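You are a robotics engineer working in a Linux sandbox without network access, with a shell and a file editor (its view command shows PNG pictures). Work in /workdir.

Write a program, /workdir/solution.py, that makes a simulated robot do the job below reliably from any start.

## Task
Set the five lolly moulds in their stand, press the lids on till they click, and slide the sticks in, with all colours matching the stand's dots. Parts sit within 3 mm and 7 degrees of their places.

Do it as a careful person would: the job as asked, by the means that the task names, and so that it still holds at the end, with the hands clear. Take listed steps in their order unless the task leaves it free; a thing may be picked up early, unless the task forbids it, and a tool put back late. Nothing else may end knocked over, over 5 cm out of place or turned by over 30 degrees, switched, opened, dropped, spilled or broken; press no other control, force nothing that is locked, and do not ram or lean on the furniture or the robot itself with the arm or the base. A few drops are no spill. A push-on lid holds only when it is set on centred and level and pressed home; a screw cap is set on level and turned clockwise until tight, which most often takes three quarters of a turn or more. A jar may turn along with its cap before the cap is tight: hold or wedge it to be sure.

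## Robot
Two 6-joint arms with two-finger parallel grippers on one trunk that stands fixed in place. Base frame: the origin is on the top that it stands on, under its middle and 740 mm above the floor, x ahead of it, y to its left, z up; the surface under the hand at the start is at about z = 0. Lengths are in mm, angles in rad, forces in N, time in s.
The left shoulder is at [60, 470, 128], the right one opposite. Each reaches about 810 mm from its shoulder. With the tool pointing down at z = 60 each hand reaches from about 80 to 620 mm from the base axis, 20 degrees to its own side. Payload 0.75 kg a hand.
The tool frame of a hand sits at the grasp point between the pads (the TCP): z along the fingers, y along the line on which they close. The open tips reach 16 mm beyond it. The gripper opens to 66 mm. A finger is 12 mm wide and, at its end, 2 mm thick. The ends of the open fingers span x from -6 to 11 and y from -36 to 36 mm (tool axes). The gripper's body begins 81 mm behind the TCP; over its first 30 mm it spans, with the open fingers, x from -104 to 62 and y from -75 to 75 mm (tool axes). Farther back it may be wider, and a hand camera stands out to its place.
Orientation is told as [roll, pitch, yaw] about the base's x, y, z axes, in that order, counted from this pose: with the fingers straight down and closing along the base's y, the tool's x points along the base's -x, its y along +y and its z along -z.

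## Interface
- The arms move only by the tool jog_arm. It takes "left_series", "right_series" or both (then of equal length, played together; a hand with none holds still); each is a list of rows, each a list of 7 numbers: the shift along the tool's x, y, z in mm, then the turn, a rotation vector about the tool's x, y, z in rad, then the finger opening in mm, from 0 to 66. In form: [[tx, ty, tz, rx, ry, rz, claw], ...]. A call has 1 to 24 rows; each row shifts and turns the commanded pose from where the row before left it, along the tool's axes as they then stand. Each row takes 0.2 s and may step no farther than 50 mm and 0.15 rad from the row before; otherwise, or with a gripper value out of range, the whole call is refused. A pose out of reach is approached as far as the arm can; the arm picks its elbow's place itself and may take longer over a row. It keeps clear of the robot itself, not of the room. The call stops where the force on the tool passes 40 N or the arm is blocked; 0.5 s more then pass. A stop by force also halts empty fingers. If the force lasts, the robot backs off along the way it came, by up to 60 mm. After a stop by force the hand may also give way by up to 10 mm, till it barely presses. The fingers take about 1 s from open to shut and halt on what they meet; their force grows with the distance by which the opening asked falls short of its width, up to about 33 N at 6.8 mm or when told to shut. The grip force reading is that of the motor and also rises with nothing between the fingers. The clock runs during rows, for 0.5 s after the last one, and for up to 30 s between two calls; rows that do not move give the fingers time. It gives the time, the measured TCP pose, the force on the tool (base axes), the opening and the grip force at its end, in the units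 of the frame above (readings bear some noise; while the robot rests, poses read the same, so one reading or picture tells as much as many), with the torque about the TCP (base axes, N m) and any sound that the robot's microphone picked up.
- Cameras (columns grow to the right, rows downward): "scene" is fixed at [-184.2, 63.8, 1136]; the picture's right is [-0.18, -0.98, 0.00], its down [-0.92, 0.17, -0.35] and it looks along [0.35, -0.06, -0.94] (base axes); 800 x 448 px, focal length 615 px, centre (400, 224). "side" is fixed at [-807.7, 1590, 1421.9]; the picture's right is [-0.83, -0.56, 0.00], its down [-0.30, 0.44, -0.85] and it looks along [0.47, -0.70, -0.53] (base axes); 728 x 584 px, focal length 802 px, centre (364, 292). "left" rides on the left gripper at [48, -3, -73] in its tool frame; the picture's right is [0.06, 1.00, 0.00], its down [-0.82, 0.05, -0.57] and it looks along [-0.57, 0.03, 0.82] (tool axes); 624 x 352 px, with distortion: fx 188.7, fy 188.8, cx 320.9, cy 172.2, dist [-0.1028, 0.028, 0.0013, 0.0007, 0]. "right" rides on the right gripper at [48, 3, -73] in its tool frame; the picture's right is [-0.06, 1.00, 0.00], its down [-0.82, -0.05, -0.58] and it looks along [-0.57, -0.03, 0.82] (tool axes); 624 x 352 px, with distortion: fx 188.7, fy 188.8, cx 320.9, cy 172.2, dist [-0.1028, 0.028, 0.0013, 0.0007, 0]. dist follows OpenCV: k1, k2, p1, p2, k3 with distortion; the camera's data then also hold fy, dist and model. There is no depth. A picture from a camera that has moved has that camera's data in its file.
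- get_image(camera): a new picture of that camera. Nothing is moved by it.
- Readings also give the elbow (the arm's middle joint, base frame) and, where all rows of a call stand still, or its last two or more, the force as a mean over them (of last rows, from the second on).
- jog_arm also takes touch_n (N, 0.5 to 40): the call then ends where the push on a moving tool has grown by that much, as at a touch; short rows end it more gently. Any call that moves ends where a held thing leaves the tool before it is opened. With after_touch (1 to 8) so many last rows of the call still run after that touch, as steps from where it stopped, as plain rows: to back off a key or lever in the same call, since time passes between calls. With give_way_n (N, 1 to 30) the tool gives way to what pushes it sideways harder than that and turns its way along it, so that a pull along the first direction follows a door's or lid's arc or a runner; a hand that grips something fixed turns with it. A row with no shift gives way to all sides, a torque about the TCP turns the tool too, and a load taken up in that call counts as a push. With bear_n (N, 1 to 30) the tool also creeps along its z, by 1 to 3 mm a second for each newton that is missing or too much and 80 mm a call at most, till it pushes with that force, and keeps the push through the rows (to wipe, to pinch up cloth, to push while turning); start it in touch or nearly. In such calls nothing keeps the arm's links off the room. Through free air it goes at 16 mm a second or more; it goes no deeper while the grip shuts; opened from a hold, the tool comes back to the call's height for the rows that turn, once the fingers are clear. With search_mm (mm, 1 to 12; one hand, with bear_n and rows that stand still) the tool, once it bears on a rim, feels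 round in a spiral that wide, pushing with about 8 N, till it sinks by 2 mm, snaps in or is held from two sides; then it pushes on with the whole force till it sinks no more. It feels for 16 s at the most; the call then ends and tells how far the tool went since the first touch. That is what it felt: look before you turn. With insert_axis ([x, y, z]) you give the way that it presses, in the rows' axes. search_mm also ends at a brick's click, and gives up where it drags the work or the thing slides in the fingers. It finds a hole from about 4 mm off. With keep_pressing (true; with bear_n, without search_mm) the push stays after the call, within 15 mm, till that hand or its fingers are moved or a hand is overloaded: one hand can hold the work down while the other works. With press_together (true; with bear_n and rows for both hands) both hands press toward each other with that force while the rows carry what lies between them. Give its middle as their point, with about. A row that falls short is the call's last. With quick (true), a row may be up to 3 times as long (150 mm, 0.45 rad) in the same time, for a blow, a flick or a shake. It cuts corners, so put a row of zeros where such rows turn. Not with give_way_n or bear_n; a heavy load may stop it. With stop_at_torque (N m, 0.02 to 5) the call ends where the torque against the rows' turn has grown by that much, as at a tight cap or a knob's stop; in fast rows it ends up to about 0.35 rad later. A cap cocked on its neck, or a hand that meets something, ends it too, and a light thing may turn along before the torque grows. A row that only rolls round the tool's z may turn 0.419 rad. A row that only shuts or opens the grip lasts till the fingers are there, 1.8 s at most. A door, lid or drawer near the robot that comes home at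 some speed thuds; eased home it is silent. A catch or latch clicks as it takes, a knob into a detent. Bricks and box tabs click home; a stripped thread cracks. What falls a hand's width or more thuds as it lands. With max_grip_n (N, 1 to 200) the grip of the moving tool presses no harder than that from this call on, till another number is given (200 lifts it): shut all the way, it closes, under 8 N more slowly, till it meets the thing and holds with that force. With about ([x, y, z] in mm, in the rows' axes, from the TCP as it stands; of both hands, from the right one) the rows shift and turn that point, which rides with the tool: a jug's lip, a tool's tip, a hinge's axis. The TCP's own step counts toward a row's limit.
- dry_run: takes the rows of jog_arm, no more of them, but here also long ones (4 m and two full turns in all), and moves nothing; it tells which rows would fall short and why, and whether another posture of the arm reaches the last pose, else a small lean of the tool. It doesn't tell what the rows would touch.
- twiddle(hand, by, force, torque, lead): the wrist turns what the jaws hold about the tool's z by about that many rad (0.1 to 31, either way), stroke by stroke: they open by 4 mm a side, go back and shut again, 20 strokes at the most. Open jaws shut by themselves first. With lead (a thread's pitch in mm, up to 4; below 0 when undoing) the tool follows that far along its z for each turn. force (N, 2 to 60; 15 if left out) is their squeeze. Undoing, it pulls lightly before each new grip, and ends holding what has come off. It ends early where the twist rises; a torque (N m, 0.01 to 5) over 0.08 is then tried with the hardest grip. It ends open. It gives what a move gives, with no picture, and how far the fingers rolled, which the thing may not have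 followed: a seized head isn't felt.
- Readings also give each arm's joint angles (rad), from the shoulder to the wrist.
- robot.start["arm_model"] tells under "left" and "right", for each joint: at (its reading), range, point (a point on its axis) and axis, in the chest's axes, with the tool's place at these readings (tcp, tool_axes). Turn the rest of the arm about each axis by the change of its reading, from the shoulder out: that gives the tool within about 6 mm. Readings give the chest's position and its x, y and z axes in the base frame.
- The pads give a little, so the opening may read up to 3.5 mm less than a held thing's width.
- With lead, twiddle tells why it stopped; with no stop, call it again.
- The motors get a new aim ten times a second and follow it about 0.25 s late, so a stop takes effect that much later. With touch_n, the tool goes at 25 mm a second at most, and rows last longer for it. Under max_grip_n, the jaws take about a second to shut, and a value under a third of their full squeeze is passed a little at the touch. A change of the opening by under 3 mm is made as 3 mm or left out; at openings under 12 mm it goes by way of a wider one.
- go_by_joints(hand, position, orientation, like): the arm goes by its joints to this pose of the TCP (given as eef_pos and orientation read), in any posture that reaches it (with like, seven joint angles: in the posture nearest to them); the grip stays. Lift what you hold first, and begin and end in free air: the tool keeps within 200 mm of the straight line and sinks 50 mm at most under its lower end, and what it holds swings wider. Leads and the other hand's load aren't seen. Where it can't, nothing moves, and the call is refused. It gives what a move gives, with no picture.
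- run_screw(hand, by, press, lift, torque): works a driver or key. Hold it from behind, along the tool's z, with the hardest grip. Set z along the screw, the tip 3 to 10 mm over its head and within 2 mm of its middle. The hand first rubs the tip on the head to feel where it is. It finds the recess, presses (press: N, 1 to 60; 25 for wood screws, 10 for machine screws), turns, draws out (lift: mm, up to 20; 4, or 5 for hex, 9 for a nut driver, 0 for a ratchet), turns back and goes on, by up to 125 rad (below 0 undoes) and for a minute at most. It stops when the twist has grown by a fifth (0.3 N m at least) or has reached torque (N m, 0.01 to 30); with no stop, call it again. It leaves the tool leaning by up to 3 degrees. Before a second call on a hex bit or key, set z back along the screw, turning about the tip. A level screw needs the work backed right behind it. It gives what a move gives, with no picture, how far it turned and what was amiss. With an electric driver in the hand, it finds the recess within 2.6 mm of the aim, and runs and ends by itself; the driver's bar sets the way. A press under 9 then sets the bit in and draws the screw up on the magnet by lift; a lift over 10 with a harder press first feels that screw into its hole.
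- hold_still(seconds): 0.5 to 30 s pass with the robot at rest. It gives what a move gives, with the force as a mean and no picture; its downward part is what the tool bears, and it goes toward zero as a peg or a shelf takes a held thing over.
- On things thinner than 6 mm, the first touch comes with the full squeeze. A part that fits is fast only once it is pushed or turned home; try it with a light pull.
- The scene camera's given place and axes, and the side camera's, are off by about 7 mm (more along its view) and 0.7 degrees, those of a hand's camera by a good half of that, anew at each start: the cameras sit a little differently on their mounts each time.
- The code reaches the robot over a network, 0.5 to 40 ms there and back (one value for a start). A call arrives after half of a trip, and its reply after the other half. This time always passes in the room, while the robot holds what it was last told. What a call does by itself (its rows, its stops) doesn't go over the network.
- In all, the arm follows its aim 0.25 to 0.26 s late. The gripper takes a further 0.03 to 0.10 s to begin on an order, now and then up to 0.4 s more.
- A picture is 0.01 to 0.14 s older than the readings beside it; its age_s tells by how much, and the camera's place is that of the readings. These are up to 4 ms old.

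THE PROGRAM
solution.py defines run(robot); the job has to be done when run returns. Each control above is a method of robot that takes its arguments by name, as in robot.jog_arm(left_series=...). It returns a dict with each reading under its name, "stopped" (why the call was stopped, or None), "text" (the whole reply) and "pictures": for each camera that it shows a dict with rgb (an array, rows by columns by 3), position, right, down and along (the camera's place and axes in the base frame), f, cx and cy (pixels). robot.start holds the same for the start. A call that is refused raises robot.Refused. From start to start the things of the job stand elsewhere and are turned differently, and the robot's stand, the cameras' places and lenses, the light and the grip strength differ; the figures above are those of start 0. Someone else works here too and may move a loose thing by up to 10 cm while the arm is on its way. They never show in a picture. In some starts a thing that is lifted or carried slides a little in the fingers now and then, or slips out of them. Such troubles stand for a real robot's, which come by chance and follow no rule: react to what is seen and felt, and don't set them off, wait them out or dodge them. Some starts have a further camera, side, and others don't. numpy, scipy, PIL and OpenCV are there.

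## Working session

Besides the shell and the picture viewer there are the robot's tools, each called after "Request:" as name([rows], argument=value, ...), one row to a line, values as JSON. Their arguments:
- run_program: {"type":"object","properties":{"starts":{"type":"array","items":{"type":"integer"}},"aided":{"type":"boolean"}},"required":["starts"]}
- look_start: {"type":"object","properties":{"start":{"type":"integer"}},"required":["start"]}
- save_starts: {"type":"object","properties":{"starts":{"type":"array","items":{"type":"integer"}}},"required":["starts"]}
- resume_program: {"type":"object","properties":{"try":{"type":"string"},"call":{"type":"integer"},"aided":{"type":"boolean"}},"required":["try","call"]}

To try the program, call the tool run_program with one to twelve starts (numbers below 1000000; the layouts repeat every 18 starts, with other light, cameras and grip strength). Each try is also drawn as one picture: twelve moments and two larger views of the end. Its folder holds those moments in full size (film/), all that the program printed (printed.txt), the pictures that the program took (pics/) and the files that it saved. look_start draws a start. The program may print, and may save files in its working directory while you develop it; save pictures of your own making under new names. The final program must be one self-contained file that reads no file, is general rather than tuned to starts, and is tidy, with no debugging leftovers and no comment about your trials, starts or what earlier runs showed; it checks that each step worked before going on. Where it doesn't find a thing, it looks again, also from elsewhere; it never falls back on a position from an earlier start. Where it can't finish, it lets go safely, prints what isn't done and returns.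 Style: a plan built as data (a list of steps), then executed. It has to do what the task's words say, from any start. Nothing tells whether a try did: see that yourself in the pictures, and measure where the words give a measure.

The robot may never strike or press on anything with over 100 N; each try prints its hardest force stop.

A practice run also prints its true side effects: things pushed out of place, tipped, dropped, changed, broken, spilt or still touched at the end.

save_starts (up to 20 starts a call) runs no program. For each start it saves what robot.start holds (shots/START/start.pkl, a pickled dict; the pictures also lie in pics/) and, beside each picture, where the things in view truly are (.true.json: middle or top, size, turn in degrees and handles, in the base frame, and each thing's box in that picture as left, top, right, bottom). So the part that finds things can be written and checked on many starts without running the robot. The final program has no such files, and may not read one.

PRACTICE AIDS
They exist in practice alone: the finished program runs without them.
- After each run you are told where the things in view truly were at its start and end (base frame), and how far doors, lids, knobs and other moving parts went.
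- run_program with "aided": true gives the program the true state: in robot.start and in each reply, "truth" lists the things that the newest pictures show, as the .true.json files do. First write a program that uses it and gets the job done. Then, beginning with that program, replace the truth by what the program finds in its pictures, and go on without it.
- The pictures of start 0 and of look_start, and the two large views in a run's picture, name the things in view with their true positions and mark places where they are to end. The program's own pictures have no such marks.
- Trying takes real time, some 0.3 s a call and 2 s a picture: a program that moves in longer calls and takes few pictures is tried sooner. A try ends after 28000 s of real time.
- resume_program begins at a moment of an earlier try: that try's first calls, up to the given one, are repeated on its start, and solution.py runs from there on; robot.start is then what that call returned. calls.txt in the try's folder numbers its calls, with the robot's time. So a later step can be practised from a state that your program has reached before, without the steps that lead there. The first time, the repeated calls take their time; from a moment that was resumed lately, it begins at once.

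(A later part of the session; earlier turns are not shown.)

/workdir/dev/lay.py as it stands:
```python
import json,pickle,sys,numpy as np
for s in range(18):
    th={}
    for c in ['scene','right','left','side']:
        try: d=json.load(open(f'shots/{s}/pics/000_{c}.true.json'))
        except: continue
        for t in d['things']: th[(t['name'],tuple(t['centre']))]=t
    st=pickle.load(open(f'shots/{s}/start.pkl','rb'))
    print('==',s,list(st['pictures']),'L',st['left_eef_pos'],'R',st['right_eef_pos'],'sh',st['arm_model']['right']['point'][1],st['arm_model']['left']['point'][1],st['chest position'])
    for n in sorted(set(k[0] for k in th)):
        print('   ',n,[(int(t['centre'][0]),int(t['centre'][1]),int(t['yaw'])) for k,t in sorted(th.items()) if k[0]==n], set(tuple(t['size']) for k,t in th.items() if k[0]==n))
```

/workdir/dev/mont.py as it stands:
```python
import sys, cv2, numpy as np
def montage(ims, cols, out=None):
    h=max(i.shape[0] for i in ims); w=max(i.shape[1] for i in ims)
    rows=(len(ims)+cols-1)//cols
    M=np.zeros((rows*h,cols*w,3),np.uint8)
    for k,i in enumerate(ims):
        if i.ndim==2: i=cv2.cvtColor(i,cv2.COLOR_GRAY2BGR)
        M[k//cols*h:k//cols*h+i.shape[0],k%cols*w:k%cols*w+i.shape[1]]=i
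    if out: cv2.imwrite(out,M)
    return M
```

```bash
cd /workdir && cat src/e_stand.py dev/core.py && python3 dev/lay.py | head -150
```

```text
# ---------------------------------------------------------------- the stand, and calibrating by its dots

STAND_TOP = 84.0
SLOTS = np.array([100.0, 50.0, 0.0, -50.0, -100.0])
DOT_RADIUS = 5.8
DOTS = np.array([(x, y, STAND_TOP) for y in SLOTS for x in (-34.5, 34.5)])
DOT_MARKS = [Mark((DOT_RADIUS, DOT_RADIUS, DOT_RADIUS, STAND_TOP), dot[:2], 1.2) for dot in DOTS]
SLOT_MARKS = [Mark((21.75, 12.75, 4.6, STAND_TOP), (0, y), 2.5) for y in SLOTS]

Spot = namedtuple("Spot", "pixel hue place")


def find_spots(view):
    """Round patches of colour that would be about a dot's size at the height of the stand's top."""
    spots = []
    for level in (0.2, 0.33, 0.45):
        count, labels, boxes, _ = cv2.connectedComponentsWithStats(((view.strength > level) & (view.value > 45)).astype(np.uint8))
        for k in range(1, count):
            x, y, w, h, area = boxes[k]
            if not 10 < area < 1500 or min(x, y) < 4 or x + w + 4 > view.size[0] or y + h + 4 > view.size[1]:
                continue
            window = np.s_[y - 4:y + h + 4, x - 4:x + w + 4]
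            core = (labels[window] == k).astype(np.uint8)
            near, around = (cv2.dilate(core, np.ones((n, n), np.uint8)) > 0 for n in (5, 7))
            if not view.clear[window][near].all():
                continue
            tone = view.rgb[window] - view.rgb[window].mean(2, keepdims=True)
            inner = (core > 0) & (view.strength[window] >= np.median(view.strength[window][core > 0]))
            ground = np.median(tone[around & ~near], axis=0)
            own = np.median(tone[inner], axis=0) - ground
            share = np.clip((tone[near] - ground) @ own / (own @ own + 1e-6), 0, 1)
            pixels = np.argwhere(near)[:, ::-1] + [x - 4, y - 4]
            if share.sum() < 8:
                continue
            middle = share @ pixels / share.sum()
            places = view.at_height(np.r_[[middle], pixels[share > 0.5]], STAND_TOP)
            radii = 2 * np.sqrt(np.abs(np.linalg.eigvalsh(np.cov(places[1:, :2].T)))) if len(places) > 4 else np.zeros(2)
            if 0.7 * DOT_RADIUS < radii[0] and radii[1] < min(1.45 * DOT_RADIUS, 1.45 * radii[0]) \
                    and all(norm(middle - spot.pixel) > 4 for spot in spots):
                hue = np.median((view.hue[window][inner] + 60) % 360 - 60)
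                spots.append(Spot(middle, hue, places[0]))
    return spots


def match_dots(spots, hues=None):
    """The stand's pose and which spot is which dot, from a pair of like spots and those that line up with it.

    Without the slots' hues, every slot has to show a dot.
    """
    places, seen = np.array([spot.place for spot in spots]), np.array([spot.hue for spot in spots])
    best = (0, None, {})
    for a in range(len(spots)):
        for b in range(len(spots)):
            span = places[b] - places[a]
            if span[0] <= 0 or not 55 < norm(span) < 85 or abs(seen[a] - seen[b]) > 14:
                continue
            for slot in range(len(SLOTS)):
                R, size = rz(heading(span)), norm(span) / (DOTS[1, 0] - DOTS[0, 0])
                expected = places[a] + size * (DOTS - DOTS[2 * slot]) @ R.T
                gaps = norm(expected[:, None] - places[None]) / (5 + 0.13 * norm(expected - places[a]))[:, None]
                if hues is not None:
                    gaps += np.abs(np.repeat(hues, 2)[:, None] - seen[None]) > np.where(seen < 80, 12, 35)
                pairs = {dot: spots[k] for dot, k in enumerate(gaps.argmin(1)) if gaps[dot, k] < 1}
                score = len(pairs) - gaps.min(1)[list(pairs)].sum() / 4
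                if score > best[0] and (hues is not None or len({dot // 2 for dot in pairs}) == len(SLOTS)):
                    middle = np.mean([spot.place - R @ DOTS[dot] for dot, spot in pairs.items()], axis=0)
                    best = (score, pose(middle * [1, 1, 0], R), pairs)
    return best[1:] if len(best[2]) >= (7 if hues is None else 4) else (None, {})


def calibrate(arm, sightings, stand, stand_leeway):
    """Find the arm's joint offsets, its camera's mount and the stand's pose from views of the dots.

    Gives the stand's pose and the median miss in pixels.
    """
    scale = np.r_[np.full(6, 0.05), np.full(3, 4.0), np.full(3, 0.006), stand_leeway]

    def unpack(values):
        values = values * scale
        return values[:6], from_vector(values[6:12]) @ arm.given_mount, stand @ pose((*values[12:14], 0), rz(values[14]))

    def misses(values):
        offsets, mount, place = unpack(values)
        found = [view.lens_map(apply(inv(forward(arm.side, view.read + offsets) @ mount) @ place, DOTS[list(pairs)]))
                 - [spot.pixel for spot in pairs.values()] for view, pairs in sightings]
        return np.r_[np.concatenate(found).ravel(), 0.2 * values]

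    values = np.r_[arm.offsets / scale[:6], np.zeros(9)]
    for loss, tolerance in (("soft_l1", 2.0), ("cauchy", 0.5)):
        values = least_squares(misses, values, loss=loss, f_scale=tolerance, max_nfev=40).x
    arm.offsets, arm.mount, place = unpack(values)
    for view, _ in sightings:
        view.update(arm)
    return place, np.median(np.abs(misses(values)[:-len(values)]))
import glob,sys,pickle,os,time
sys.path.insert(0,'/workdir/dev')
for f in sorted(glob.glob('/workdir/src/*.py')): exec(compile(open(f).read(),f,'exec'),globals())
from mont import montage
np.set_printoptions(precision=3,suppress=True,linewidth=200)
def draw(view,items,size=480,pad=10,behind=(),full=False,label=''):
    """items: list of (shape,T)"""
    U=[view.outline(s,T,behind) for s,T in items]; u=np.concatenate([x[1] for x in U]) if U else np.zeros((0,2))
    if full or len(u)==0: k=size/352; A=np.array([[k,0,0],[0,k,0]],float); wh=(int(624*k),size)
    else: c=(u.min(0)+u.max(0))/2; w=(u.max(0)-u.min(0)).max()+2*pad; k=size/w; A=np.array([[k,0,size/2-k*c[0]],[0,k,size/2-k*c[1]]]); wh=(size,size)
    src=view.raw[:,:,::-1].copy(); edge=cv2.dilate(view.clear,np.ones((3,3),np.uint8))-view.clear; src[edge>0]=(src[edge>0]*.5+[100,0,100]).astype(np.uint8)
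    im=cv2.warpAffine(src,A,wh,flags=cv2.INTER_CUBIC)
    for e,u,n,w in U:
        for a,o in zip(u@A[:,:2].T+A[:,2],e.outer): cv2.circle(im,tuple(np.round(a*8).astype(int).tolist()),7 if full else 9,(0,255,0) if o else (255,255,0),-1,cv2.LINE_AA,3)
    cv2.putText(im,str(label),(5,size-8),0,.55,(0,0,0),4); cv2.putText(im,str(label),(5,size-8),0,.55,(0,255,255),1)
    return im
class Fake: pass
def fake_arm(side,pic,T,width=66):
    a=Fake(); a.side=side; a.given_mount=a.mount=inv(T)@read_camera(pic); a.offsets=np.zeros(6); a.white=np.ones(3); a.width=width; a.read=inverse(side,T); return a
== 0 ['scene', 'right', 'left', 'side'] L [394.6, 471.2, 228.6] R [344.6, -358.1, 236.5] sh [60.0, -470.0, 0.0] [60.0, 470.0, 0.0] [0.1, -0.0, 127.9]
    ice block [(420, 560, -90)] {(100.0, 22.0, 88.0)}
    lolly mould [(106, -95, 76), (156, 126, 69), (195, -32, 108), (321, 4, 96), (421, 129, 109)] {(28.0, 46.0, 85.0)}
    lolly stick [(352, -407, -78), (359, -440, -78), (366, -473, -78), (373, -506, -78), (380, -540, -78)] {(11.0, 21.0, 103.0)}
    mould lid [(80, -284, 68), (159, -200, 34), (198, -352, 31), (201, -474, -90), (404, -147, -155)] {(34.0, 52.0, 17.0)}
== 1 ['scene', 'right', 'left', 'side'] L [396.7, 468.9, 286.8] R [375.1, -389.5, 293.4] sh [60.0, -470.0, 0.0] [60.0, 470.0, 0.0] [-0.1, 0.1, 128.0]
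    ice block [(420, 560, -90)] {(100.0, 22.0, 88.0)}
    lolly mould [(113, -11, 102), (242, 122, 54), (301, -6, 97), (356, 138, 116), (416, 24, 110)] {(28.0, 46.0, 85.0)}
    lolly stick [(441, -559, -92), (442, -525, -92), (443, -491, -92), (444, -457, -92), (445, -423, -92)] {(11.0, 21.0, 103.0)}
    mould lid [(184, -184, -67), (262, -496, 142), (363, -496, 137), (411, -301, 139), (428, -150, -109)] {(34.0, 52.0, 17.0)}
== 2 ['scene', 'right', 'left', 'side'] L [288.6, 4.6, 233.3] R [309.0, -330.3, 292.0] sh [60.0, -470.0, 0.0] [60.0, 470.0, 0.0] [-0.1, -0.1, 128.1]
    lolly mould [(158, 31, 115), (168, 172, 90), (264, 54, 94), (338, 186, 81), (415, 57, 75)] {(28.0, 46.0, 85.0)}
    lolly stand [(305, -165, -90)] {(270.0, 100.0, 84.0)}
    lolly stick [(405, -243, -86), (407, -277, -86), (409, -311, -86), (411, -345, -86), (414, -379, -86)] {(11.0, 21.0, 103.0)}
    mould lid [(116, -177, 143), (179, -264, 52), (179, -71, -141), (244, -383, -151), (338, -482, 143)] {(34.0, 52.0, 17.0)}
== 3 ['scene', 'right', 'left', 'side'] L [396.2, 470.3, 291.5] R [283.4, -414.5, 298.6] sh [60.0, -470.0, 0.0] [60.0, 470.0, 0.0] [0.0, -0.1, 127.9]
    lolly mould [(173, -82, 125), (199, 115, 74), (295, 46, 110), (412, 113, 122), (418, -30, 77)] {(28.0, 46.0, 85.0)}
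    lolly stick [(389, -490, -92), (390, -456, -92), (391, -422, -92), (392, -388, -92), (393, -354, -92)] {(11.0, 21.0, 103.0)}
    mould lid [(72, -220, 26), (237, -502, 15), (274, -435, 93), (406, -276, 82), (555, -455, 39)] {(34.0, 52.0, 17.0)}
    short divider [(385, 375, -90)] {(107.0, 4.0, 58.0)}
== 4 ['scene', 'right', 'left', 'side'] L [300.1, 470.1, 323.9] R [275.8, -363.6, 331.3] sh [60.0, -470.0, 0.0] [60.0, 470.0, 0.0] [0.1, -0.1, 127.9]
    bottle crate [(330, 560, -90)] {(212.0, 124.0, 66.0)}
    lolly mould [(183, -15, 80), (274, 151, 66), (282, -12, 95), (479, -124, 104), (491, 136, 102)] {(28.0, 46.0, 85.0)}
    lolly stick [(428, -396, -75), (437, -429, -75), (446, -461, -75), (455, -494, -75), (463, -527, -75)] {(11.0, 21.0, 103.0)}
    mould lid [(204, -502, -166), (210, -373, 124), (235, -259, 127), (298, -459, -124), (471, -329, 160)] {(34.0, 52.0, 17.0)}
== 5 ['scene', 'right', 'left', 'side'] L [396.0, 471.0, 292.9] R [273.3, -385.5, 299.2] sh [60.0, -470.0, 0.0] [60.0, 470.0, 0.0] [-0.0, 0.2, 128.1]
    ice block [(470, 560, -90)] {(100.0, 22.0, 88.0)}
    lolly mould [(160, -56, 119), (173, 118, 83), (292, 137, 81), (305, -12, 77), (392, -14, 104)] {(28.0, 46.0, 85.0)}
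    lolly stick [(405, -425, -82), (410, -459, -82), (414, -492, -82), (419, -526, -82), (424, -560, -82)] {(11.0, 21.0, 103.0)}
    mould lid [(213, -171, -163), (225, -497, -88), (254, -426, 166), (332, -561, -33), (544, -445, 66)] {(34.0, 52.0, 17.0)}
== 6 ['scene', 'right', 'left', 'side'] L [395.9, 471.7, 271.7] R [349.9, -468.7, 278.5] sh [60.0, -470.0, 0.0] [60.0, 470.0, 0.0] [0.0, -0.1, 127.8]
    ice block [(470, 560, -90)] {(100.0, 22.0, 88.0)}
    lolly mould [(174, -25, 72), (277, 39, 83), (308, 150, 54), (348, -17, 82), (458, -19, 75)] {(28.0, 46.0, 85.0)}
    lolly stick [(495, -530, -91), (496, -496, -91), (497, -462, -91), (497, -428, -91), (498, -394, -91)] {(11.0, 21.0, 103.0)}
    mould lid [(232, -263, -129), (245, -405, -138), (348, -480, -155), (476, -284, 140), (477, -178, -171)] {(34.0, 52.0, 17.0)}
== 7 ['scene', 'right', 'left', 'side'] L [394.6, 468.2, 201.7] R [287.5, -304.7, 336.3] sh [60.0, -470.0, 0.0] [60.0, 470.0, 0.0] [-0.0, -0.0, 127.8]
    lolly mould [(117, -40, 107), (218, 85, 79), (287, 197, 76), (295, 44, 94), (421, 42, 60)] {(28.0, 46.0, 85.0)}
    lolly stick [(385, -469, -94), (388, -435, -94), (390, -401, -94), (393, -367, -94), (396, -333, -94)] {(11.0, 21.0, 103.0)}
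    mould lid [(112, -314, -19), (150, -157, 81), (190, -354, 69), (420, -93, -94), (516, -446, -137)] {(34.0, 52.0, 17.0)}
    short divider [(385, 375, -90)] {(107.0, 4.0, 58.0)}
== 8 ['scene', 'right', 'left', 'side'] L [394.2, 468.5, 201.8] R [266.9, -323.1, 341.3] sh [60.0, -470.0, 0.0] [60.0, 470.0, 0.0] [0.1, -0.0, 128.2]
    ice block [(470, 560, -90)] {(100.0, 22.0, 88.0)}
    lolly mould [(190, 74, 113), (204, -99, 76), (331, -19, 95), (417, -6, 86), (519, 124, 119)] {(28.0, 46.0, 85.0)}
    lolly stick [(430, -422, -79), (437, -455, -79), (443, -488, -79), (450, -522, -79), (456, -555, -79)] {(11.0, 21.0, 103.0)}
    mould lid [(151, -341, -67), (223, -493, -174), (241, -335, -129), (244, -249, 53), (313, -459, -132)] {(34.0, 52.0, 17.0)}
== 9 ['scene', 'right', 'left', 'side'] L [396.2, 470.3, 276.0] R [293.9, -409.2, 281.9] sh [60.0, -470.0, 0.0] [60.0, 470.0, 0.0] [-0.1, -0.0, 128.1]
    lolly mould [(137, 10, 56), (301, 194, 84), (313, 52, 87), (410, 41, 101), (413, 161, 54)] {(28.0, 46.0, 85.0)}
    lolly stick [(326, -474, -108), (337, -442, -108), (348, -409, -108), (359, -377, -108), (369, -345, -108)] {(11.0, 21.0, 103.0)}
    mould lid [(156, -205, 23), (204, -277, -103), (230, -416, -60), (253, -508, -47), (547, -408, 127)] {(34.0, 52.0, 17.0)}
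    stick holder [(348, -409, -108)] {(166.0, 44.0, 64.0)}
== 10 ['scene', 'right', 'left', 'side'] L [394.1, 469.8, 202.0] R [250.9, -335.4, 364.5] sh [60.0, -470.0, 0.0] [60.0, 470.0, 0.0] [0.1, -0.1, 127.9]
    ice block [(420, 510, -90)] {(100.0, 22.0, 88.0)}
    lolly mould [(151, -50, 113), (194, 87, 117), (284, -62, 99), (385, -22, 109), (411, -173, 69)] {(28.0, 46.0, 85.0)}
    lolly stick [(401, -562, -98), (406, -528, -98), (411, -494, -98), (415, -461, -98), (420, -427, -98)] {(11.0, 21.0, 103.0)}
    mould lid [(113, -605, -56), (189, -369, 70), (246, -536, 126), (311, -566, -1), (402, -364, -120)] {(34.0, 52.0, 17.0)}
== 11 ['scene', 'right', 'left', 'side'] L [300.4, 471.1, 323.6] R [283.9, -308.2, 330.7] sh [60.0, -470.0, 0.0] [60.0, 470.0, 0.0] [-0.1, -0.1, 128.0]
    lolly mould [(217, 33, 77), (235, 190, 79), (299, 56, 83), (409, -42, 79), (410, 172, 89)] {(28.0, 46.0, 85.0)}
    lolly stick [(313, -336, -82), (318, -369, -82), (322, -403, -82), (327, -437, -82), (331, -471, -82)] {(11.0, 21.0, 103.0)}
    mould lid [(157, -343, 124), (183, -240, 172), (186, -104, -120), (408, -415, 174), (410, -271, 65)] {(34.0, 52.0, 17.0)}
    short divider [(349, 375, -90)] {(107.0, 4.0, 58.0)}
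== 12 ['scene', 'right', 'left', 'side'] L [396.4, 469.0, 294.8] R [306.7, -325.3, 301.7] sh [60.0, -470.0, 0.0] [60.0, 470.0, 0.0] [0.1, 0.0, 127.9]
    lolly mould [(177, 168, 94), (210, 59, 75), (302, 169, 120), (318, 50, 79), (424, 52, 81)] {(28.0, 46.0, 85.0)}
    lolly stick [(434, -374, -76), (442, -407, -76), (450, -440, -76), (459, -473, -76), (467, -506, -76)] {(11.0, 21.0, 103.0)}
    mould lid [(145, -351, -175), (215, -142, 21), (236, -239, 22), (266, -446, 178), (355, -373, 118)] {(34.0, 52.0, 17.0)}
    short divider [(399, 375, -90)] {(107.0, 4.0, 58.0)}
== 13 ['scene', 'right', 'left', 'side'] L [394.3, 471.6, 202.3] R [271.5, -319.0, 358.3] sh [60.0, -470.0, 0.0] [60.0, 470.0, 0.0] [0.2, -0.2, 128.0]
    lolly mould [(210, -27, 119), (256, 190, 115), (316, 53, 88), (361, 163, 91), (411, 51, 102)] {(28.0, 46.0, 85.0)}
    lolly stick [(471, -280, -85), (473, -314, -85), (476, -348, -85), (479, -382, -85), (481, -415, -85)] {(11.0, 21.0, 103.0)}
    mould lid [(244, -181, 79), (261, -501, -26), (325, -368, -158), (461, -217, 169), (596, -456, 92)] {(34.0, 52.0, 17.0)}
    short divider [(399, 375, -90)] {(107.0, 4.0, 58.0)}
== 14 ['scene', 'right', 'left', 'side'] L [394.6, 470.2, 202.5] R [283.6, -308.5, 351.8] sh [60.0, -470.0, 0.0] [60.0, 470.0, 0.0] [0.0, 0.1, 128.1]
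    lolly mould [(243, 44, 87), (291, 158, 113), (342, 47, 92), (407, 171, 116), (423, 48, 78)] {(28.0, 46.0, 85.0)}
    lolly stick [(486, -329, -88), (487, -363, -88), (488, -397, -88), (489, -431, -88), (490, -465, -88)] {(11.0, 21.0, 103.0)}
    mould lid [(143, -200, 163), (171, -58, 38), (236, -377, 121), (324, -531, 133), (465, -192, -135)] {(34.0, 52.0, 17.0)}
    short divider [(399, 375, -90)] {(107.0, 4.0, 58.0)}
== 15 ['scene', 'right', 'left', 'side'] L [394.9, 470.0, 202.0] R [269.1, -395.5, 351.8] sh [60.0, -470.0, 0.0] [60.0, 470.0, 0.0] [-0.1, -0.1, 128.0]
    ice block [(420, 510, -90)] {(100.0, 22.0, 88.0)}
    lolly mould [(207, -154, 84), (229, 73, 112), (306, -47, 91), (382, 42, 111), (432, -124, 85)] {(28.0, 46.0, 85.0)}
    lolly stick [(394, -452, -71), (405, -485, -71), (416, -517, -71), (427, -549, -71), (439, -581, -71)] {(11.0, 21.0, 103.0)}
    mould lid [(1, -589, -96), (18, -339, -165), (195, -296, -119), (273, -552, 178), (399, -323, -155)] {(34.0, 52.0, 17.0)}
== 16 ['scene', 'right', 'left', 'side'] L [300.1, 469.1, 317.9] R [347.9, -485.6, 324.0] sh [60.0, -470.0, 0.0] [60.0, 470.0, 0.0] [0.1, 0.1, 128.1]
    lolly mould [(155, -70, 121), (251, -78, 79), (291, 143, 87), (390, 109, 84), (436, -15, 82)] {(28.0, 46.0, 85.0)}
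    lolly stick [(381, -421, -74), (391, -454, -74), (400, -487, -74), (410, -519, -74), (419, -552, -74)] {(11.0, 21.0, 103.0)}
    mould lid [(172, -324, -144), (238, -338, -6), (239, -260, 2), (284, -429, -17), (448, -189, 1)] {(34.0, 52.0, 17.0)}
    stick holder [(400, -487, -74)] {(166.0, 44.0, 64.0)}
== 17 ['scene', 'right', 'left', 'side'] L [299.6, 469.0, 313.5] R [287.0, -305.4, 318.1] sh [60.0, -470.0, 0.0] [60.0, 470.0, 0.0] [-0.1, -0.2, 127.9]
    bottle crate [(330, 560, -90)] {(212.0, 124.0, 66.0)}
    lolly mould [(237, -24, 90), (270, 143, 108), (321, -10, 90), (419, -15, 103), (503, 114, 53)] {(28.0, 46.0, 85.0)}
    lolly stick [(408, -553, -93), (409, -519, -93), (411, -485, -93), (412, -451, -93), (414, -417, -93)] {(11.0, 21.0, 103.0)}
    mould lid [(208, -171, -134), (225, -321, -100), (243, -492, -79), (463, -260, -73), (512, -507, -92)] {(34.0, 52.0, 17.0)}
```

View /workdir/start0/pics/000_scene.png

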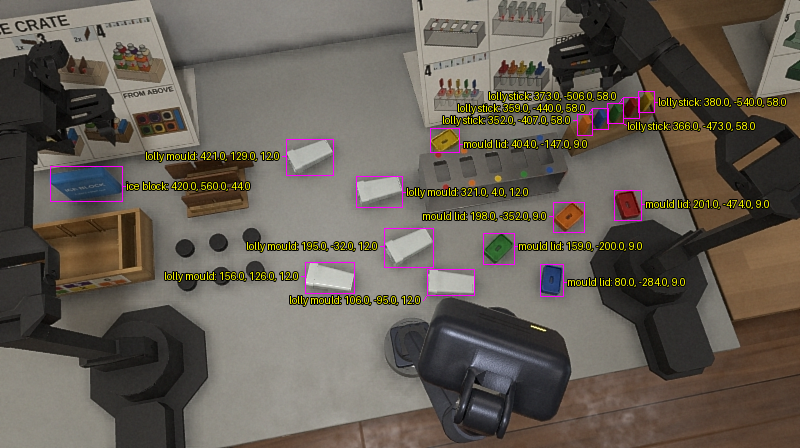

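```bash
cd /workdir && cat solution.py dev/dims1.py dev/rb.py; ls runs/005_start2 runs/005_start2/film; head -c 1500 runs/005_start2/calls.txt; cat shots/2/pics/*scene*.true.json | head -c 2500
```

```text
import sys; sys.path.insert(0,'/workdir/dev')
from rb import *
def run(robot):
    L=Arm(robot,'left'); R=Arm(robot,'right')
    L.joints(down(300,400,300))
    R.joints(down(300,-250,280))
    def go(T,tag=None,cam=None):
        R.move(cmdfor('right',T,DQ2),still=1)
        if tag: R.shot(cam,tag)
    for p in [(300,-250,280,0,0,0),(300,-165,220,0,0,0),(305,-165,170,1.57,0,0),(305,-165,240,1.57,-.3,0),(305,-165,240,0,.3,0),(305,-165,240,0,0,.3),(305,-165,180,-1.57,0,0)]: go(down(*p),'stand')
    go(down(330,-480,200))
    for yaw in (-127,-37,53):
        for z,dx in ((90,15),(45,15),(30,0)):
            a=np.radians(yaw); go(down(338+dx*np.cos(a),-482+dx*np.sin(a),z+(40 if yaw==53 else 0),a),'lid')
        go(down(330,-480,200,a))
    for az,el,d in ((0,75,130),(0,55,160),(0,35,190),(60,70,140),(90,70,130),(-60,70,140)):
        T=lookat([409,-311,105],d,az,el); go(T,'stick')
    go(down(300,-100,250,0.5))
    for az,el,d in ((90,80,170),(90,60,170),(45,75,170),(0,80,170),(0,60,170),(-40,75,170)):
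        T=lookat([264,54,12],d,az,el)
        if ik('right',T) is not None: go(T,'mould')
        else: print('no',az,el)
    go(down(300,-100,250,0.5))
    for yaw in (0,1.57-.4,-.4,-.4+.785,2.74):
        go(down(250,-430,280,yaw),'grip','scene')
    go(down(250,-430,280,-.4)); R.grip(0); R.grip(0); R.shot('scene','grip');R.shot(None,'closed')
    go(down(250,-430,280,1.17),'grip','scene')
    R.grip(30);R.grip(30); R.shot('scene','grip');R.shot(None,'closed')
    pickle.dump(R.log,open('log.pkl','wb'))
import sys; sys.path.insert(0,'/workdir/dev')
from dims import *; from mont import montage
L,S=pickle.load(open('dev/d5.pkl','rb')); ims=[]
def stand(x):
    return Shape([],[Mark((x[0],x[0],x[0],84),(s*x[1],y)) for s in(-1,1) for y in(-100,-50,0,50,100)]+[Mark((x[2],x[3],x[4],84),(0,y)) for y in(-100,-50,0,50,100)]+[Mark((x[5],x[6],.5,84),step=5)]),{0:S}
x=fitdims(stand,[5.5,34.5,21,12,5,45,135],[1,1,1,1,1,3,3],[(L[k],0) for k in range(7)],(3,2,2,1.5),'dot half sx sy sr tx ty'.split()); ims.append(draw(L[2],stand(x)[0],S))
def lid(x):
    return Shape([Loft((x[0],x[1],x[2],0),(x[0],x[1],x[2],x[3]))],[Mark((x[0]-x[4],x[1]-x[4],x[2]-x[4],x[3])),Mark((x[6],x[7],x[7]*.8,x[5]),step=1)]),{0:pose([x[8],x[9],0],rz(x[10])),1:pose([x[11],x[12],0],rz(x[13]))}
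ob=[(L[7],0),(L[7],1),(L[8],1),(L[9],1),(L[0],1),(L[0],0),(L[21],1)]
x=fitdims(lid,[26,17,4.5,17,2,10,7,3,341,-480,np.radians(143+90),245,-381,np.radians(-151+90)],[.5,.5,1,.5,.5,2,1,1,3,3,.05,3,3,.05],ob,names='hx hy r h wall floor sx sy'.split()); print(x[8:])
sh,Ts=lid(x); ims+=[draw(p,sh,Ts[k]) for p,k in ob[:4]]
def mould(x):
    Ts={k:pose([x[11+3*k],x[12+3*k],x[10]],rz(x[13+3*k]-np.pi/2)@rx(-np.pi/2+x[9]))@pose([0,0,42.5]) for k in range(3)}
    return Shape([Loft((x[0],x[1],x[2],-x[3]),(x[0],x[1],x[2],0)),Loft((x[6],x[7],x[8],-85),(x[4],x[5],x[8],-x[3]))]),Ts
ob=[(L[k],0) for k in (22,23,24,25,26)]+[(L[22],1),(L[23],1),(L[26],1),(L[22],2)]
x=fitdims(mould,[23,14,5,13,21,12,17,8.5,4,.07,12,264,54,np.radians(94),158,31,np.radians(115),415,57,np.radians(75)],[.5,.5,1,2,1,1,1,1,1,.01,.5]+[3,3,.03]*3,ob,names='cx cy cr ch tx ty bx by r tilt z'.split()); print(x[9:])
sh,Ts=mould(x); ims+=[draw(p,sh,Ts[k]) for p,k in [ob[i] for i in (0,1,4,5,7)]]
def stick(x):
    Ts={k:pose([x[4],x[5],0],rz(x[6]))@pose([0,(k-2)*x[7],0]) for k in range(5)}
    return Shape([Loft((x[0],x[1],x[2],64),(x[0],x[1],x[2],x[3]))]),Ts
ob=[(L[j],k) for j in (16,17,18) for k in range(5)]+[(L[j],k) for j in (19,20,21) for k in (1,2)]
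x=fitdims(stick,[10.5,5.5,2.5,109,410,-310,np.radians(4),34],[.5,.5,.5,1,3,3,.03,.5],ob,names='hx hy r top x y yaw pitch'.split())
sh,Ts=stick(x); ims+=[draw(p,sh,Ts[k]) for p,k in [ob[i] for i in (0,12)]]
montage(ims,4,'v/a.png')
import numpy as np, pickle, cv2
from scipy.spatial.transform import Rotation as Rot
np.set_printoptions(precision=3,suppress=True,linewidth=200)
def rx(a): c,s=np.cos(a),np.sin(a); return np.array([[1,0,0],[0,c,-s],[0,s,c]])
def ry(a): c,s=np.cos(a),np.sin(a); return np.array([[c,0,s],[0,1,0],[-s,0,c]])
def rz(a): c,s=np.cos(a),np.sin(a); return np.array([[c,-s,0],[s,c,0],[0,0,1]])
R0=np.diag([-1.,1,-1])
def pose(p=(0,0,0),R=np.eye(3)):
    T=np.eye(4); T[:3,:3]=R; T[:3,3]=p; return T
def inv(T): return pose(-T[:3,:3].T@T[:3,3],T[:3,:3].T)
def rv(R): return Rot.from_matrix(R).as_rotvec()
def rm(v): return Rot.from_rotvec(v).as_matrix()
def vec(T): return np.r_[T[:3,3],rv(T[:3,:3])]
def unvec(v): return pose(v[:3],rm(v[3:6]))
def ap(T,P): return np.asarray(P)@T[:3,:3].T+T[:3,3]
def rpy(o): return rz(o[2])@ry(o[1])@rx(o[0])@R0
def torpy(R): return Rot.from_matrix(R@R0).as_euler('xyz')
SG={'right':1,'left':-1}
LO=np.array([-3.054,-1.815,.035,-3.054,-1.832,-3.054]); HI=np.array([3.054,1.221,3.106,3.054,2.199,3.054])
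def fk(h,q,L=199.7):
    s=SG[h]; A=rz(s*q[0]); p=np.array([60,-470.*s,128])
    p=p+A@ry(q[1])@[60,0,300]; A=A@ry(q[1]+q[2]); p=p+A@[0,0,300]
    A=A@rz(s*q[3])@ry(q[4])@rz(s*q[5])
    return pose(p+A[:,2]*L,A)
def ik(h,T,flip=False):
    s=SG[h]; w=T[:3,3]-199.7*T[:3,2]-[60,-470*s,128]
    a=np.arctan2(w[1],w[0]); r=np.hypot(w[0],w[1]); d=np.hypot(r,w[2]); U=np.hypot(60,300); o=np.arctan2(60,300)
    c=(d*d-U*U-9e4)/(600*U)
    if abs(c)>1: return None
    e=np.arccos(c); q1=np.arctan2(r,w[2])-np.arctan2(300*np.sin(e),U+300*c)-o; q2=e+o
    W=(rz(a)@ry(q1+q2)).T@T[:3,:3]; f=-1 if flip else 1
    q4=f*np.arccos(np.clip(W[2,2],-1,1)); q3=np.arctan2(f*W[1,2],f*W[0,2]); q5=np.arctan2(f*W[2,1],-f*W[2,0])
    return np.array([s*a,q1,q2,s*q3,q4,s*q5])
def q6(q): return np.array([q[0],q[1],q[3],q[4],q[5],q[6]])
def q7(q): return [float(v) for v in (q[0],q[1],0,q[2],q[3],q[4],q[5])]
def camT(p): 
    return pose(p['position'],Rot.from_matrix(np.c_[p['right'],p['down'],p['along']]).as_matrix())
class Arm:
    def __init__(s,robot,h):
        s.r=robot; s.h=h; s.take(robot.start); s.cmd=s.T.copy(); s.w=66.; s.log=[]
    def take(s,r):
        s.last=r; h=s.h
        s.T=pose(r[h+'_eef_pos'],rpy(r[h+'_orientation'])); s.q=q6(r[h+'_joint angles']); s.F=np.array(r[h+'_wrist_force']); s.width=r[h+'_width']
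        if r.get('stopped'): print('STOP',h,r['stopped'])
        return r
    def joints(s,T,flip=False):
        q=ik(s.h,T,flip)
        r=s.r.go_by_joints(hand=s.h,position=[float(v) for v in T[:3,3]],orientation=[float(v) for v in torpy(T[:3,:3])],like=q7(q))
        s.cmd=T.copy(); return s.take(r)
    def rows(s,T,mm=45,rad=.14,w=None):
        d=vec(inv(s.cmd)@T); n=int(max(1,np.ceil(np.linalg.norm(d[:3])/mm),np.ceil(np.linalg.norm(d[3:])/rad)))
        rows=[]; c=s.cmd
        for k in range(1,n+1):
            N=s.cmd@unvec(d*k/n); rows.append([float(v) for v in vec(inv(c)@N)]+[s.w]); c=N
        return rows
    def move(s,T,mm=45,rad=.14,still=0,**kw):
        rows=s.rows(T,mm,rad)+[[0,0,0,0,0,0,s.w]]*still
        for k in range(0,len(rows),24):
            r=s.take(s.r.jog_arm(**{s.h+'_series':rows[k:k+24]},**kw))
        s.cmd=T.copy(); return r
    def grip(s,w,**kw):
        s.w=w; return s.take(s.r.jog_arm(**{s.h+'_series':[[0,0,0,0,0,0,w]]},**kw))
    def shot(s,cam=None,tag=''):
        r=s.r.get_image(camera=cam or s.h); p=r['pictures'][cam or s.h]
        s.log.append(dict(p,T=s.T.copy(),q=s.q.copy(),cmd=s.cmd.copy(),F=s.F.copy(),truth=r.get('truth'),tag=tag,hand=s.h,cam=cam or s.h,width=s.width))
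        return p
def down(x,y,z,yaw=0,pitch=0,roll=0): return pose([x,y,z],rz(yaw)@ry(pitch)@rx(roll)@R0)
DQ2=np.array([-0.038,-0.011,0.007,0.086,0.007,0.053])
def cmdfor(h,T,dq,flip=False,sag=1):
    q=ik(h,T,flip); return fk(h,q-dq-sag*np.array([0,.015,.009,0,0,0]))
def lookat(target,dist,az,el,up=22):
    """tool pose whose camera sees target 'up' degrees above its axis; az: heading of the camera, el: degrees below level"""
    az=np.radians(az); el=np.radians(el); d=np.array([np.cos(az)*np.cos(el),np.sin(az)*np.cos(el),-np.sin(el)])
    c=np.array(target)-dist*d; pitch=el-np.radians(90-35+up)
    R=rz(az)@ry(pitch)@R0
    return pose(c-R@[48,3,-73],R)
runs/005_start2:
calls.txt
film
film.png
log.pkl
pics
printed.txt
solution.py

runs/005_start2/film:
00_0s.png
01_13s.png
02_26s.png
03_39s.png
04_50s.png
05_61s.png
06_74s.png
07_76s.png
08_82s.png
09_91s.png
10_97s.png
11_99s.png
1 2.3 s go_by_joints
2 3.3 s go_by_joints
3 4.2 s jog_arm
4 4.3 s get_image
5 5.6 s jog_arm
6 5.6 s get_image
7 8.8 s jog_arm
8 8.8 s get_image
9 10.1 s jog_arm
10 10.1 s get_image
11 13.3 s jog_arm
12 13.3 s get_image
13 14.8 s jog_arm
14 14.8 s get_image
15 18.0 s jog_arm
16 18.0 s get_image
17 21.1 s jog_arm
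18 25.1 s jog_arm
19 25.1 s get_image
20 26.2 s jog_arm
21 26.3 s get_image
22 27.2 s jog_arm
23 27.2 s get_image
24 28.8 s jog_arm
25 31.9 s jog_arm
26 31.9 s get_image
27 33.2 s jog_arm
28 33.3 s get_image
29 34.2 s jog_arm
30 34.2 s get_image
31 35.8 s jog_arm
32 38.9 s jog_arm
33 38.9 s get_image
34 40.1 s jog_arm
35 40.1 s get_image
36 41.0 s jog_arm
37 41.1 s get_image
38 42.4 s jog_arm
39 44.5 s jog_arm
40 44.5 s get_image
41 45.9 s jog_arm
42 45.9 s get_image
43 47.2 s jog_arm
44 47.3 s get_image
45 49.8 s jog_arm
46 49.8 s get_image
47 51.4 s jog_arm
48 51.4 s get_image
49 55.9 s jog_arm
50 56.0 s get_image
51 58.9 s jog_arm
52 61.4 s jog_arm
53 61.5 s get_image
54 63.6 s jog_arm
55 63.6 s get_image
56 65.5 s jog_arm
57 65.6 s get_image
58 66.9 s jog_arm
59 66.9 s get_image
60 69.0 s jog_arm
61 69.0 s get_image
62 71.5 s jog_arm
63 73.9 s jog_arm
64 73.9 s get_image
65 76.4 s jog_arm
66 76.5 s get_image
67 79.6 s jog_arm
68 79.6 s get_image
69 81.5 s jog_arm
70 81.6 s get_image
71 85.7 s jog_arm
72 85.8 s get_image
73 91.1 s jog_arm
74 92.6 s jog_arm
75 93.3 s jog_arm
76 93.4 s get_image
77 93.4 s get_image
78 96.5 s jog_arm
79 96.6 s get_image
80 97.7 s jog_a{"time_s": 0.0, "things": [{"name": "lolly mould", "centre": [158.0, 31.0, 12.0], "size": [28.0, 46.0, 85.0], "yaw": 115.0, "tilt": 86, "foot_top_z": [-5.0, 29.0], "box": [313, 223, 355, 256]}, {"name": "lolly stick", "centre": [411.0, -345.0, 58.0], "size": [11.0, 21.0, 103.0], "yaw": -86.0, "tilt": 0, "foot_top_z": [6.0, 109.0], "box": [545, 274, 563, 305]}, {"name": "lolly mould", "centre": [264.0, 54.0, 12.0], "size": [28.0, 46.0, 85.0], "yaw": 94.0, "tilt": 86, "foot_top_z": [-5.0, 29.0], "box": [368, 212, 396, 244]}, {"name": "lolly stick", "centre": [405.0, -243.0, 58.0], "size": [11.0, 21.0, 103.0],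 "yaw": -86.0, "tilt": 0, "foot_top_z": [6.0, 109.0], "box": [510, 242, 526, 271]}, {"name": "lolly mould", "centre": [415.0, 57.0, 12.0], "size": [28.0, 46.0, 85.0], "yaw": 75.0, "tilt": 86, "foot_top_z": [-5.0, 29.0], "box": [442, 205, 466, 234]}, {"name": "lolly stick", "centre": [414.0, -379.0, 58.0], "size": [11.0, 21.0, 103.0], "yaw": -86.0, "tilt": 0, "foot_top_z": [6.0, 109.0], "box": [558, 286, 578, 318]}, {"name": "lolly mould", "centre": [168.0, 172.0, 12.0], "size": [28.0, 46.0, 85.0], "yaw": 90.0, "tilt": 86, "foot_top_z": [-5.0, 29.0], "box": [315, 195, 340, 224]}, {"name": "lolly stick", "centre": [409.0, -311.0, 58.0], "size": [11.0, 21.0, 103.0], "yaw": -86.0, "tilt": 0, "foot_top_z": [6.0, 109.0], "box": [532, 263, 550, 293]}, {"name": "lolly mould", "centre": [338.0, 186.0, 12.0], "size": [28.0, 46.0, 85.0], "yaw": 81.0, "tilt": 86, "foot_top_z": [-5.0, 29.0], "box": [390, 186, 413, 213]}, {"name": "lolly stick", "centre": [407.0, -277.0, 58.0], "size": [11.0, 21.0, 103.0], "yaw": -86.0, "tilt": 0, "foot_top_z": [6.0, 109.0], "box": [521, 252, 537, 281]}, {"name": "mould lid", "centre": [338.0, -482.0, 9.0], "size": [34.0, 52.0, 17.0], "yaw": 143.0, "tilt": 0, "foot_top_z": [0.0, 17.0], "box": [531, 386, 566, 431]}, {"name": "mould lid", "centre": [179.0, -264.0, 9.0], "size": [34.0, 52.0, 17.0], "yaw": 52.0, "tilt": 0, "foot_top_z": [0.0, 17.0], "box": [363, 313, 402, 342]}, {"name": "mould lid", "centre": [116.0, -177.0, 9.0], "size": [34.0, 52.0, 17.0], "yaw": 143.0, "tilt": 0, "foot_top_z": [0.0, 17.0], "box": [317, 288, 347, 317]}, {"name": "mould lid", "centre": [179.0, -71.0, 9.0], "size": [34.0, 52.0, 17.0], "yaw": -141.0, "tilt": 0, "foot_top_z": [0.0, 17.0], "box": [340, 254, 373, 278]}, {"name": "mould lid", "centre": [244.0, -383.0, 9.0], "size":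 [34.0, 52.0, 17.0], "yaw": -151.0, "tilt": 0, "foot_top_z": [0.0, 17.0], "box"
```

```bash
cd /workdir && cat dev/card.py; ls v; python3 - <<'E'
import cv2,glob
ims=[cv2.imread(f'shots/{k}/pics/000_scene.png') if glob.glob(f'shots/{k}/pics/000_scene.png') else None for k in range(18)]
print([None if i is None else i.shape for i in ims]); print(glob.glob('shots/3/pics/*'))
E
```

```text
import sys; sys.path.insert(0,'/workdir/dev')
from dims import *; from mont import montage
L,S=pickle.load(open('dev/d5.pkl','rb'))
# triangulate corners picked in the pictures
def ray(p,u):
    K=K_(p); x=cv2.undistortPointsIter(np.array([[u]],float),np.array([[K[0],0,K[2]],[0,K[1],K[3]],[0,0,1]]),np.array(K[4:]),None,None,(3,50,1e-8))[0,0]
    return p['C'][:3,:3]@unit(np.r_[x,1])
def tri(obs):
    A=0;b=0
    for p,u in obs: d=ray(p,u); M=np.eye(3)-np.outer(d,d); A=A+M; b=b+M@p['C'][:3,3]
    return np.linalg.solve(A,b)
sc=L[29]; sc['C']=camT(sc)@unvec([-1.11,-5.02,.19,.014,-.003,-.001])
st=pickle.load(open('shots/2/start.pkl','rb'))['pictures']['scene']; st['C']=sc['C']
print(tri([(L[17],(521,82)),(L[16],(535,115)),(L[18],(516,51))]))
print(tri([(L[17],(232,112)),(L[18],(233,82)),(st,(637,375))]))
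print(tri([(L[18],(268,245)),(st,(772,181))]))
print(tri([(L[18],(496,231)),(st,(572,103))]))
def rect(p,x0,lean,yaw=0):
    g=np.mgrid[320:-40:-.6,60:-480:-.6]; P=np.stack([x0+g[0]*np.sin(lean),g[1],g[0]*np.cos(lean)],-1)
    u=pr(p,np.eye(4),P.reshape(-1,3)).reshape(P.shape[:2]+(2,)).astype(np.float32)
    return cv2.remap(p['rgb'][:,:,::-1],u[...,0],u[...,1],cv2.INTER_CUBIC)
montage([rect(p,455,np.radians(35)) for p in (L[17],L[18],st,L[0])],2,'v/a.png')
a.png
card.png
parts.png
rights.png
scenes0.png
scenes1.png
scenes2.png
[(448, 800, 3), (448, 800, 3), (448, 800, 3), (448, 800, 3), (448, 800, 3), (448, 800, 3), (448, 800, 3), (448, 800, 3), (448, 800, 3), (448, 800, 3), (448, 800, 3), (448, 800, 3), (448, 800, 3), (448, 800, 3), (448, 800, 3), (448, 800, 3), (448, 800, 3), (448, 800, 3)]
['shots/3/pics/000_scene.png', 'shots/3/pics/000_left.json', 'shots/3/pics/000_left.png', 'shots/3/pics/000_side.true.json', 'shots/3/pics/000_scene.json', 'shots/3/pics/000_scene.true.json', 'shots/3/pics/000_right.true.json', 'shots/3/pics/000_right.png', 'shots/3/pics/000_left.true.json', 'shots/3/pics/000_side.json', 'shots/3/pics/000_right.json', 'shots/3/pics/000_side.png']
```

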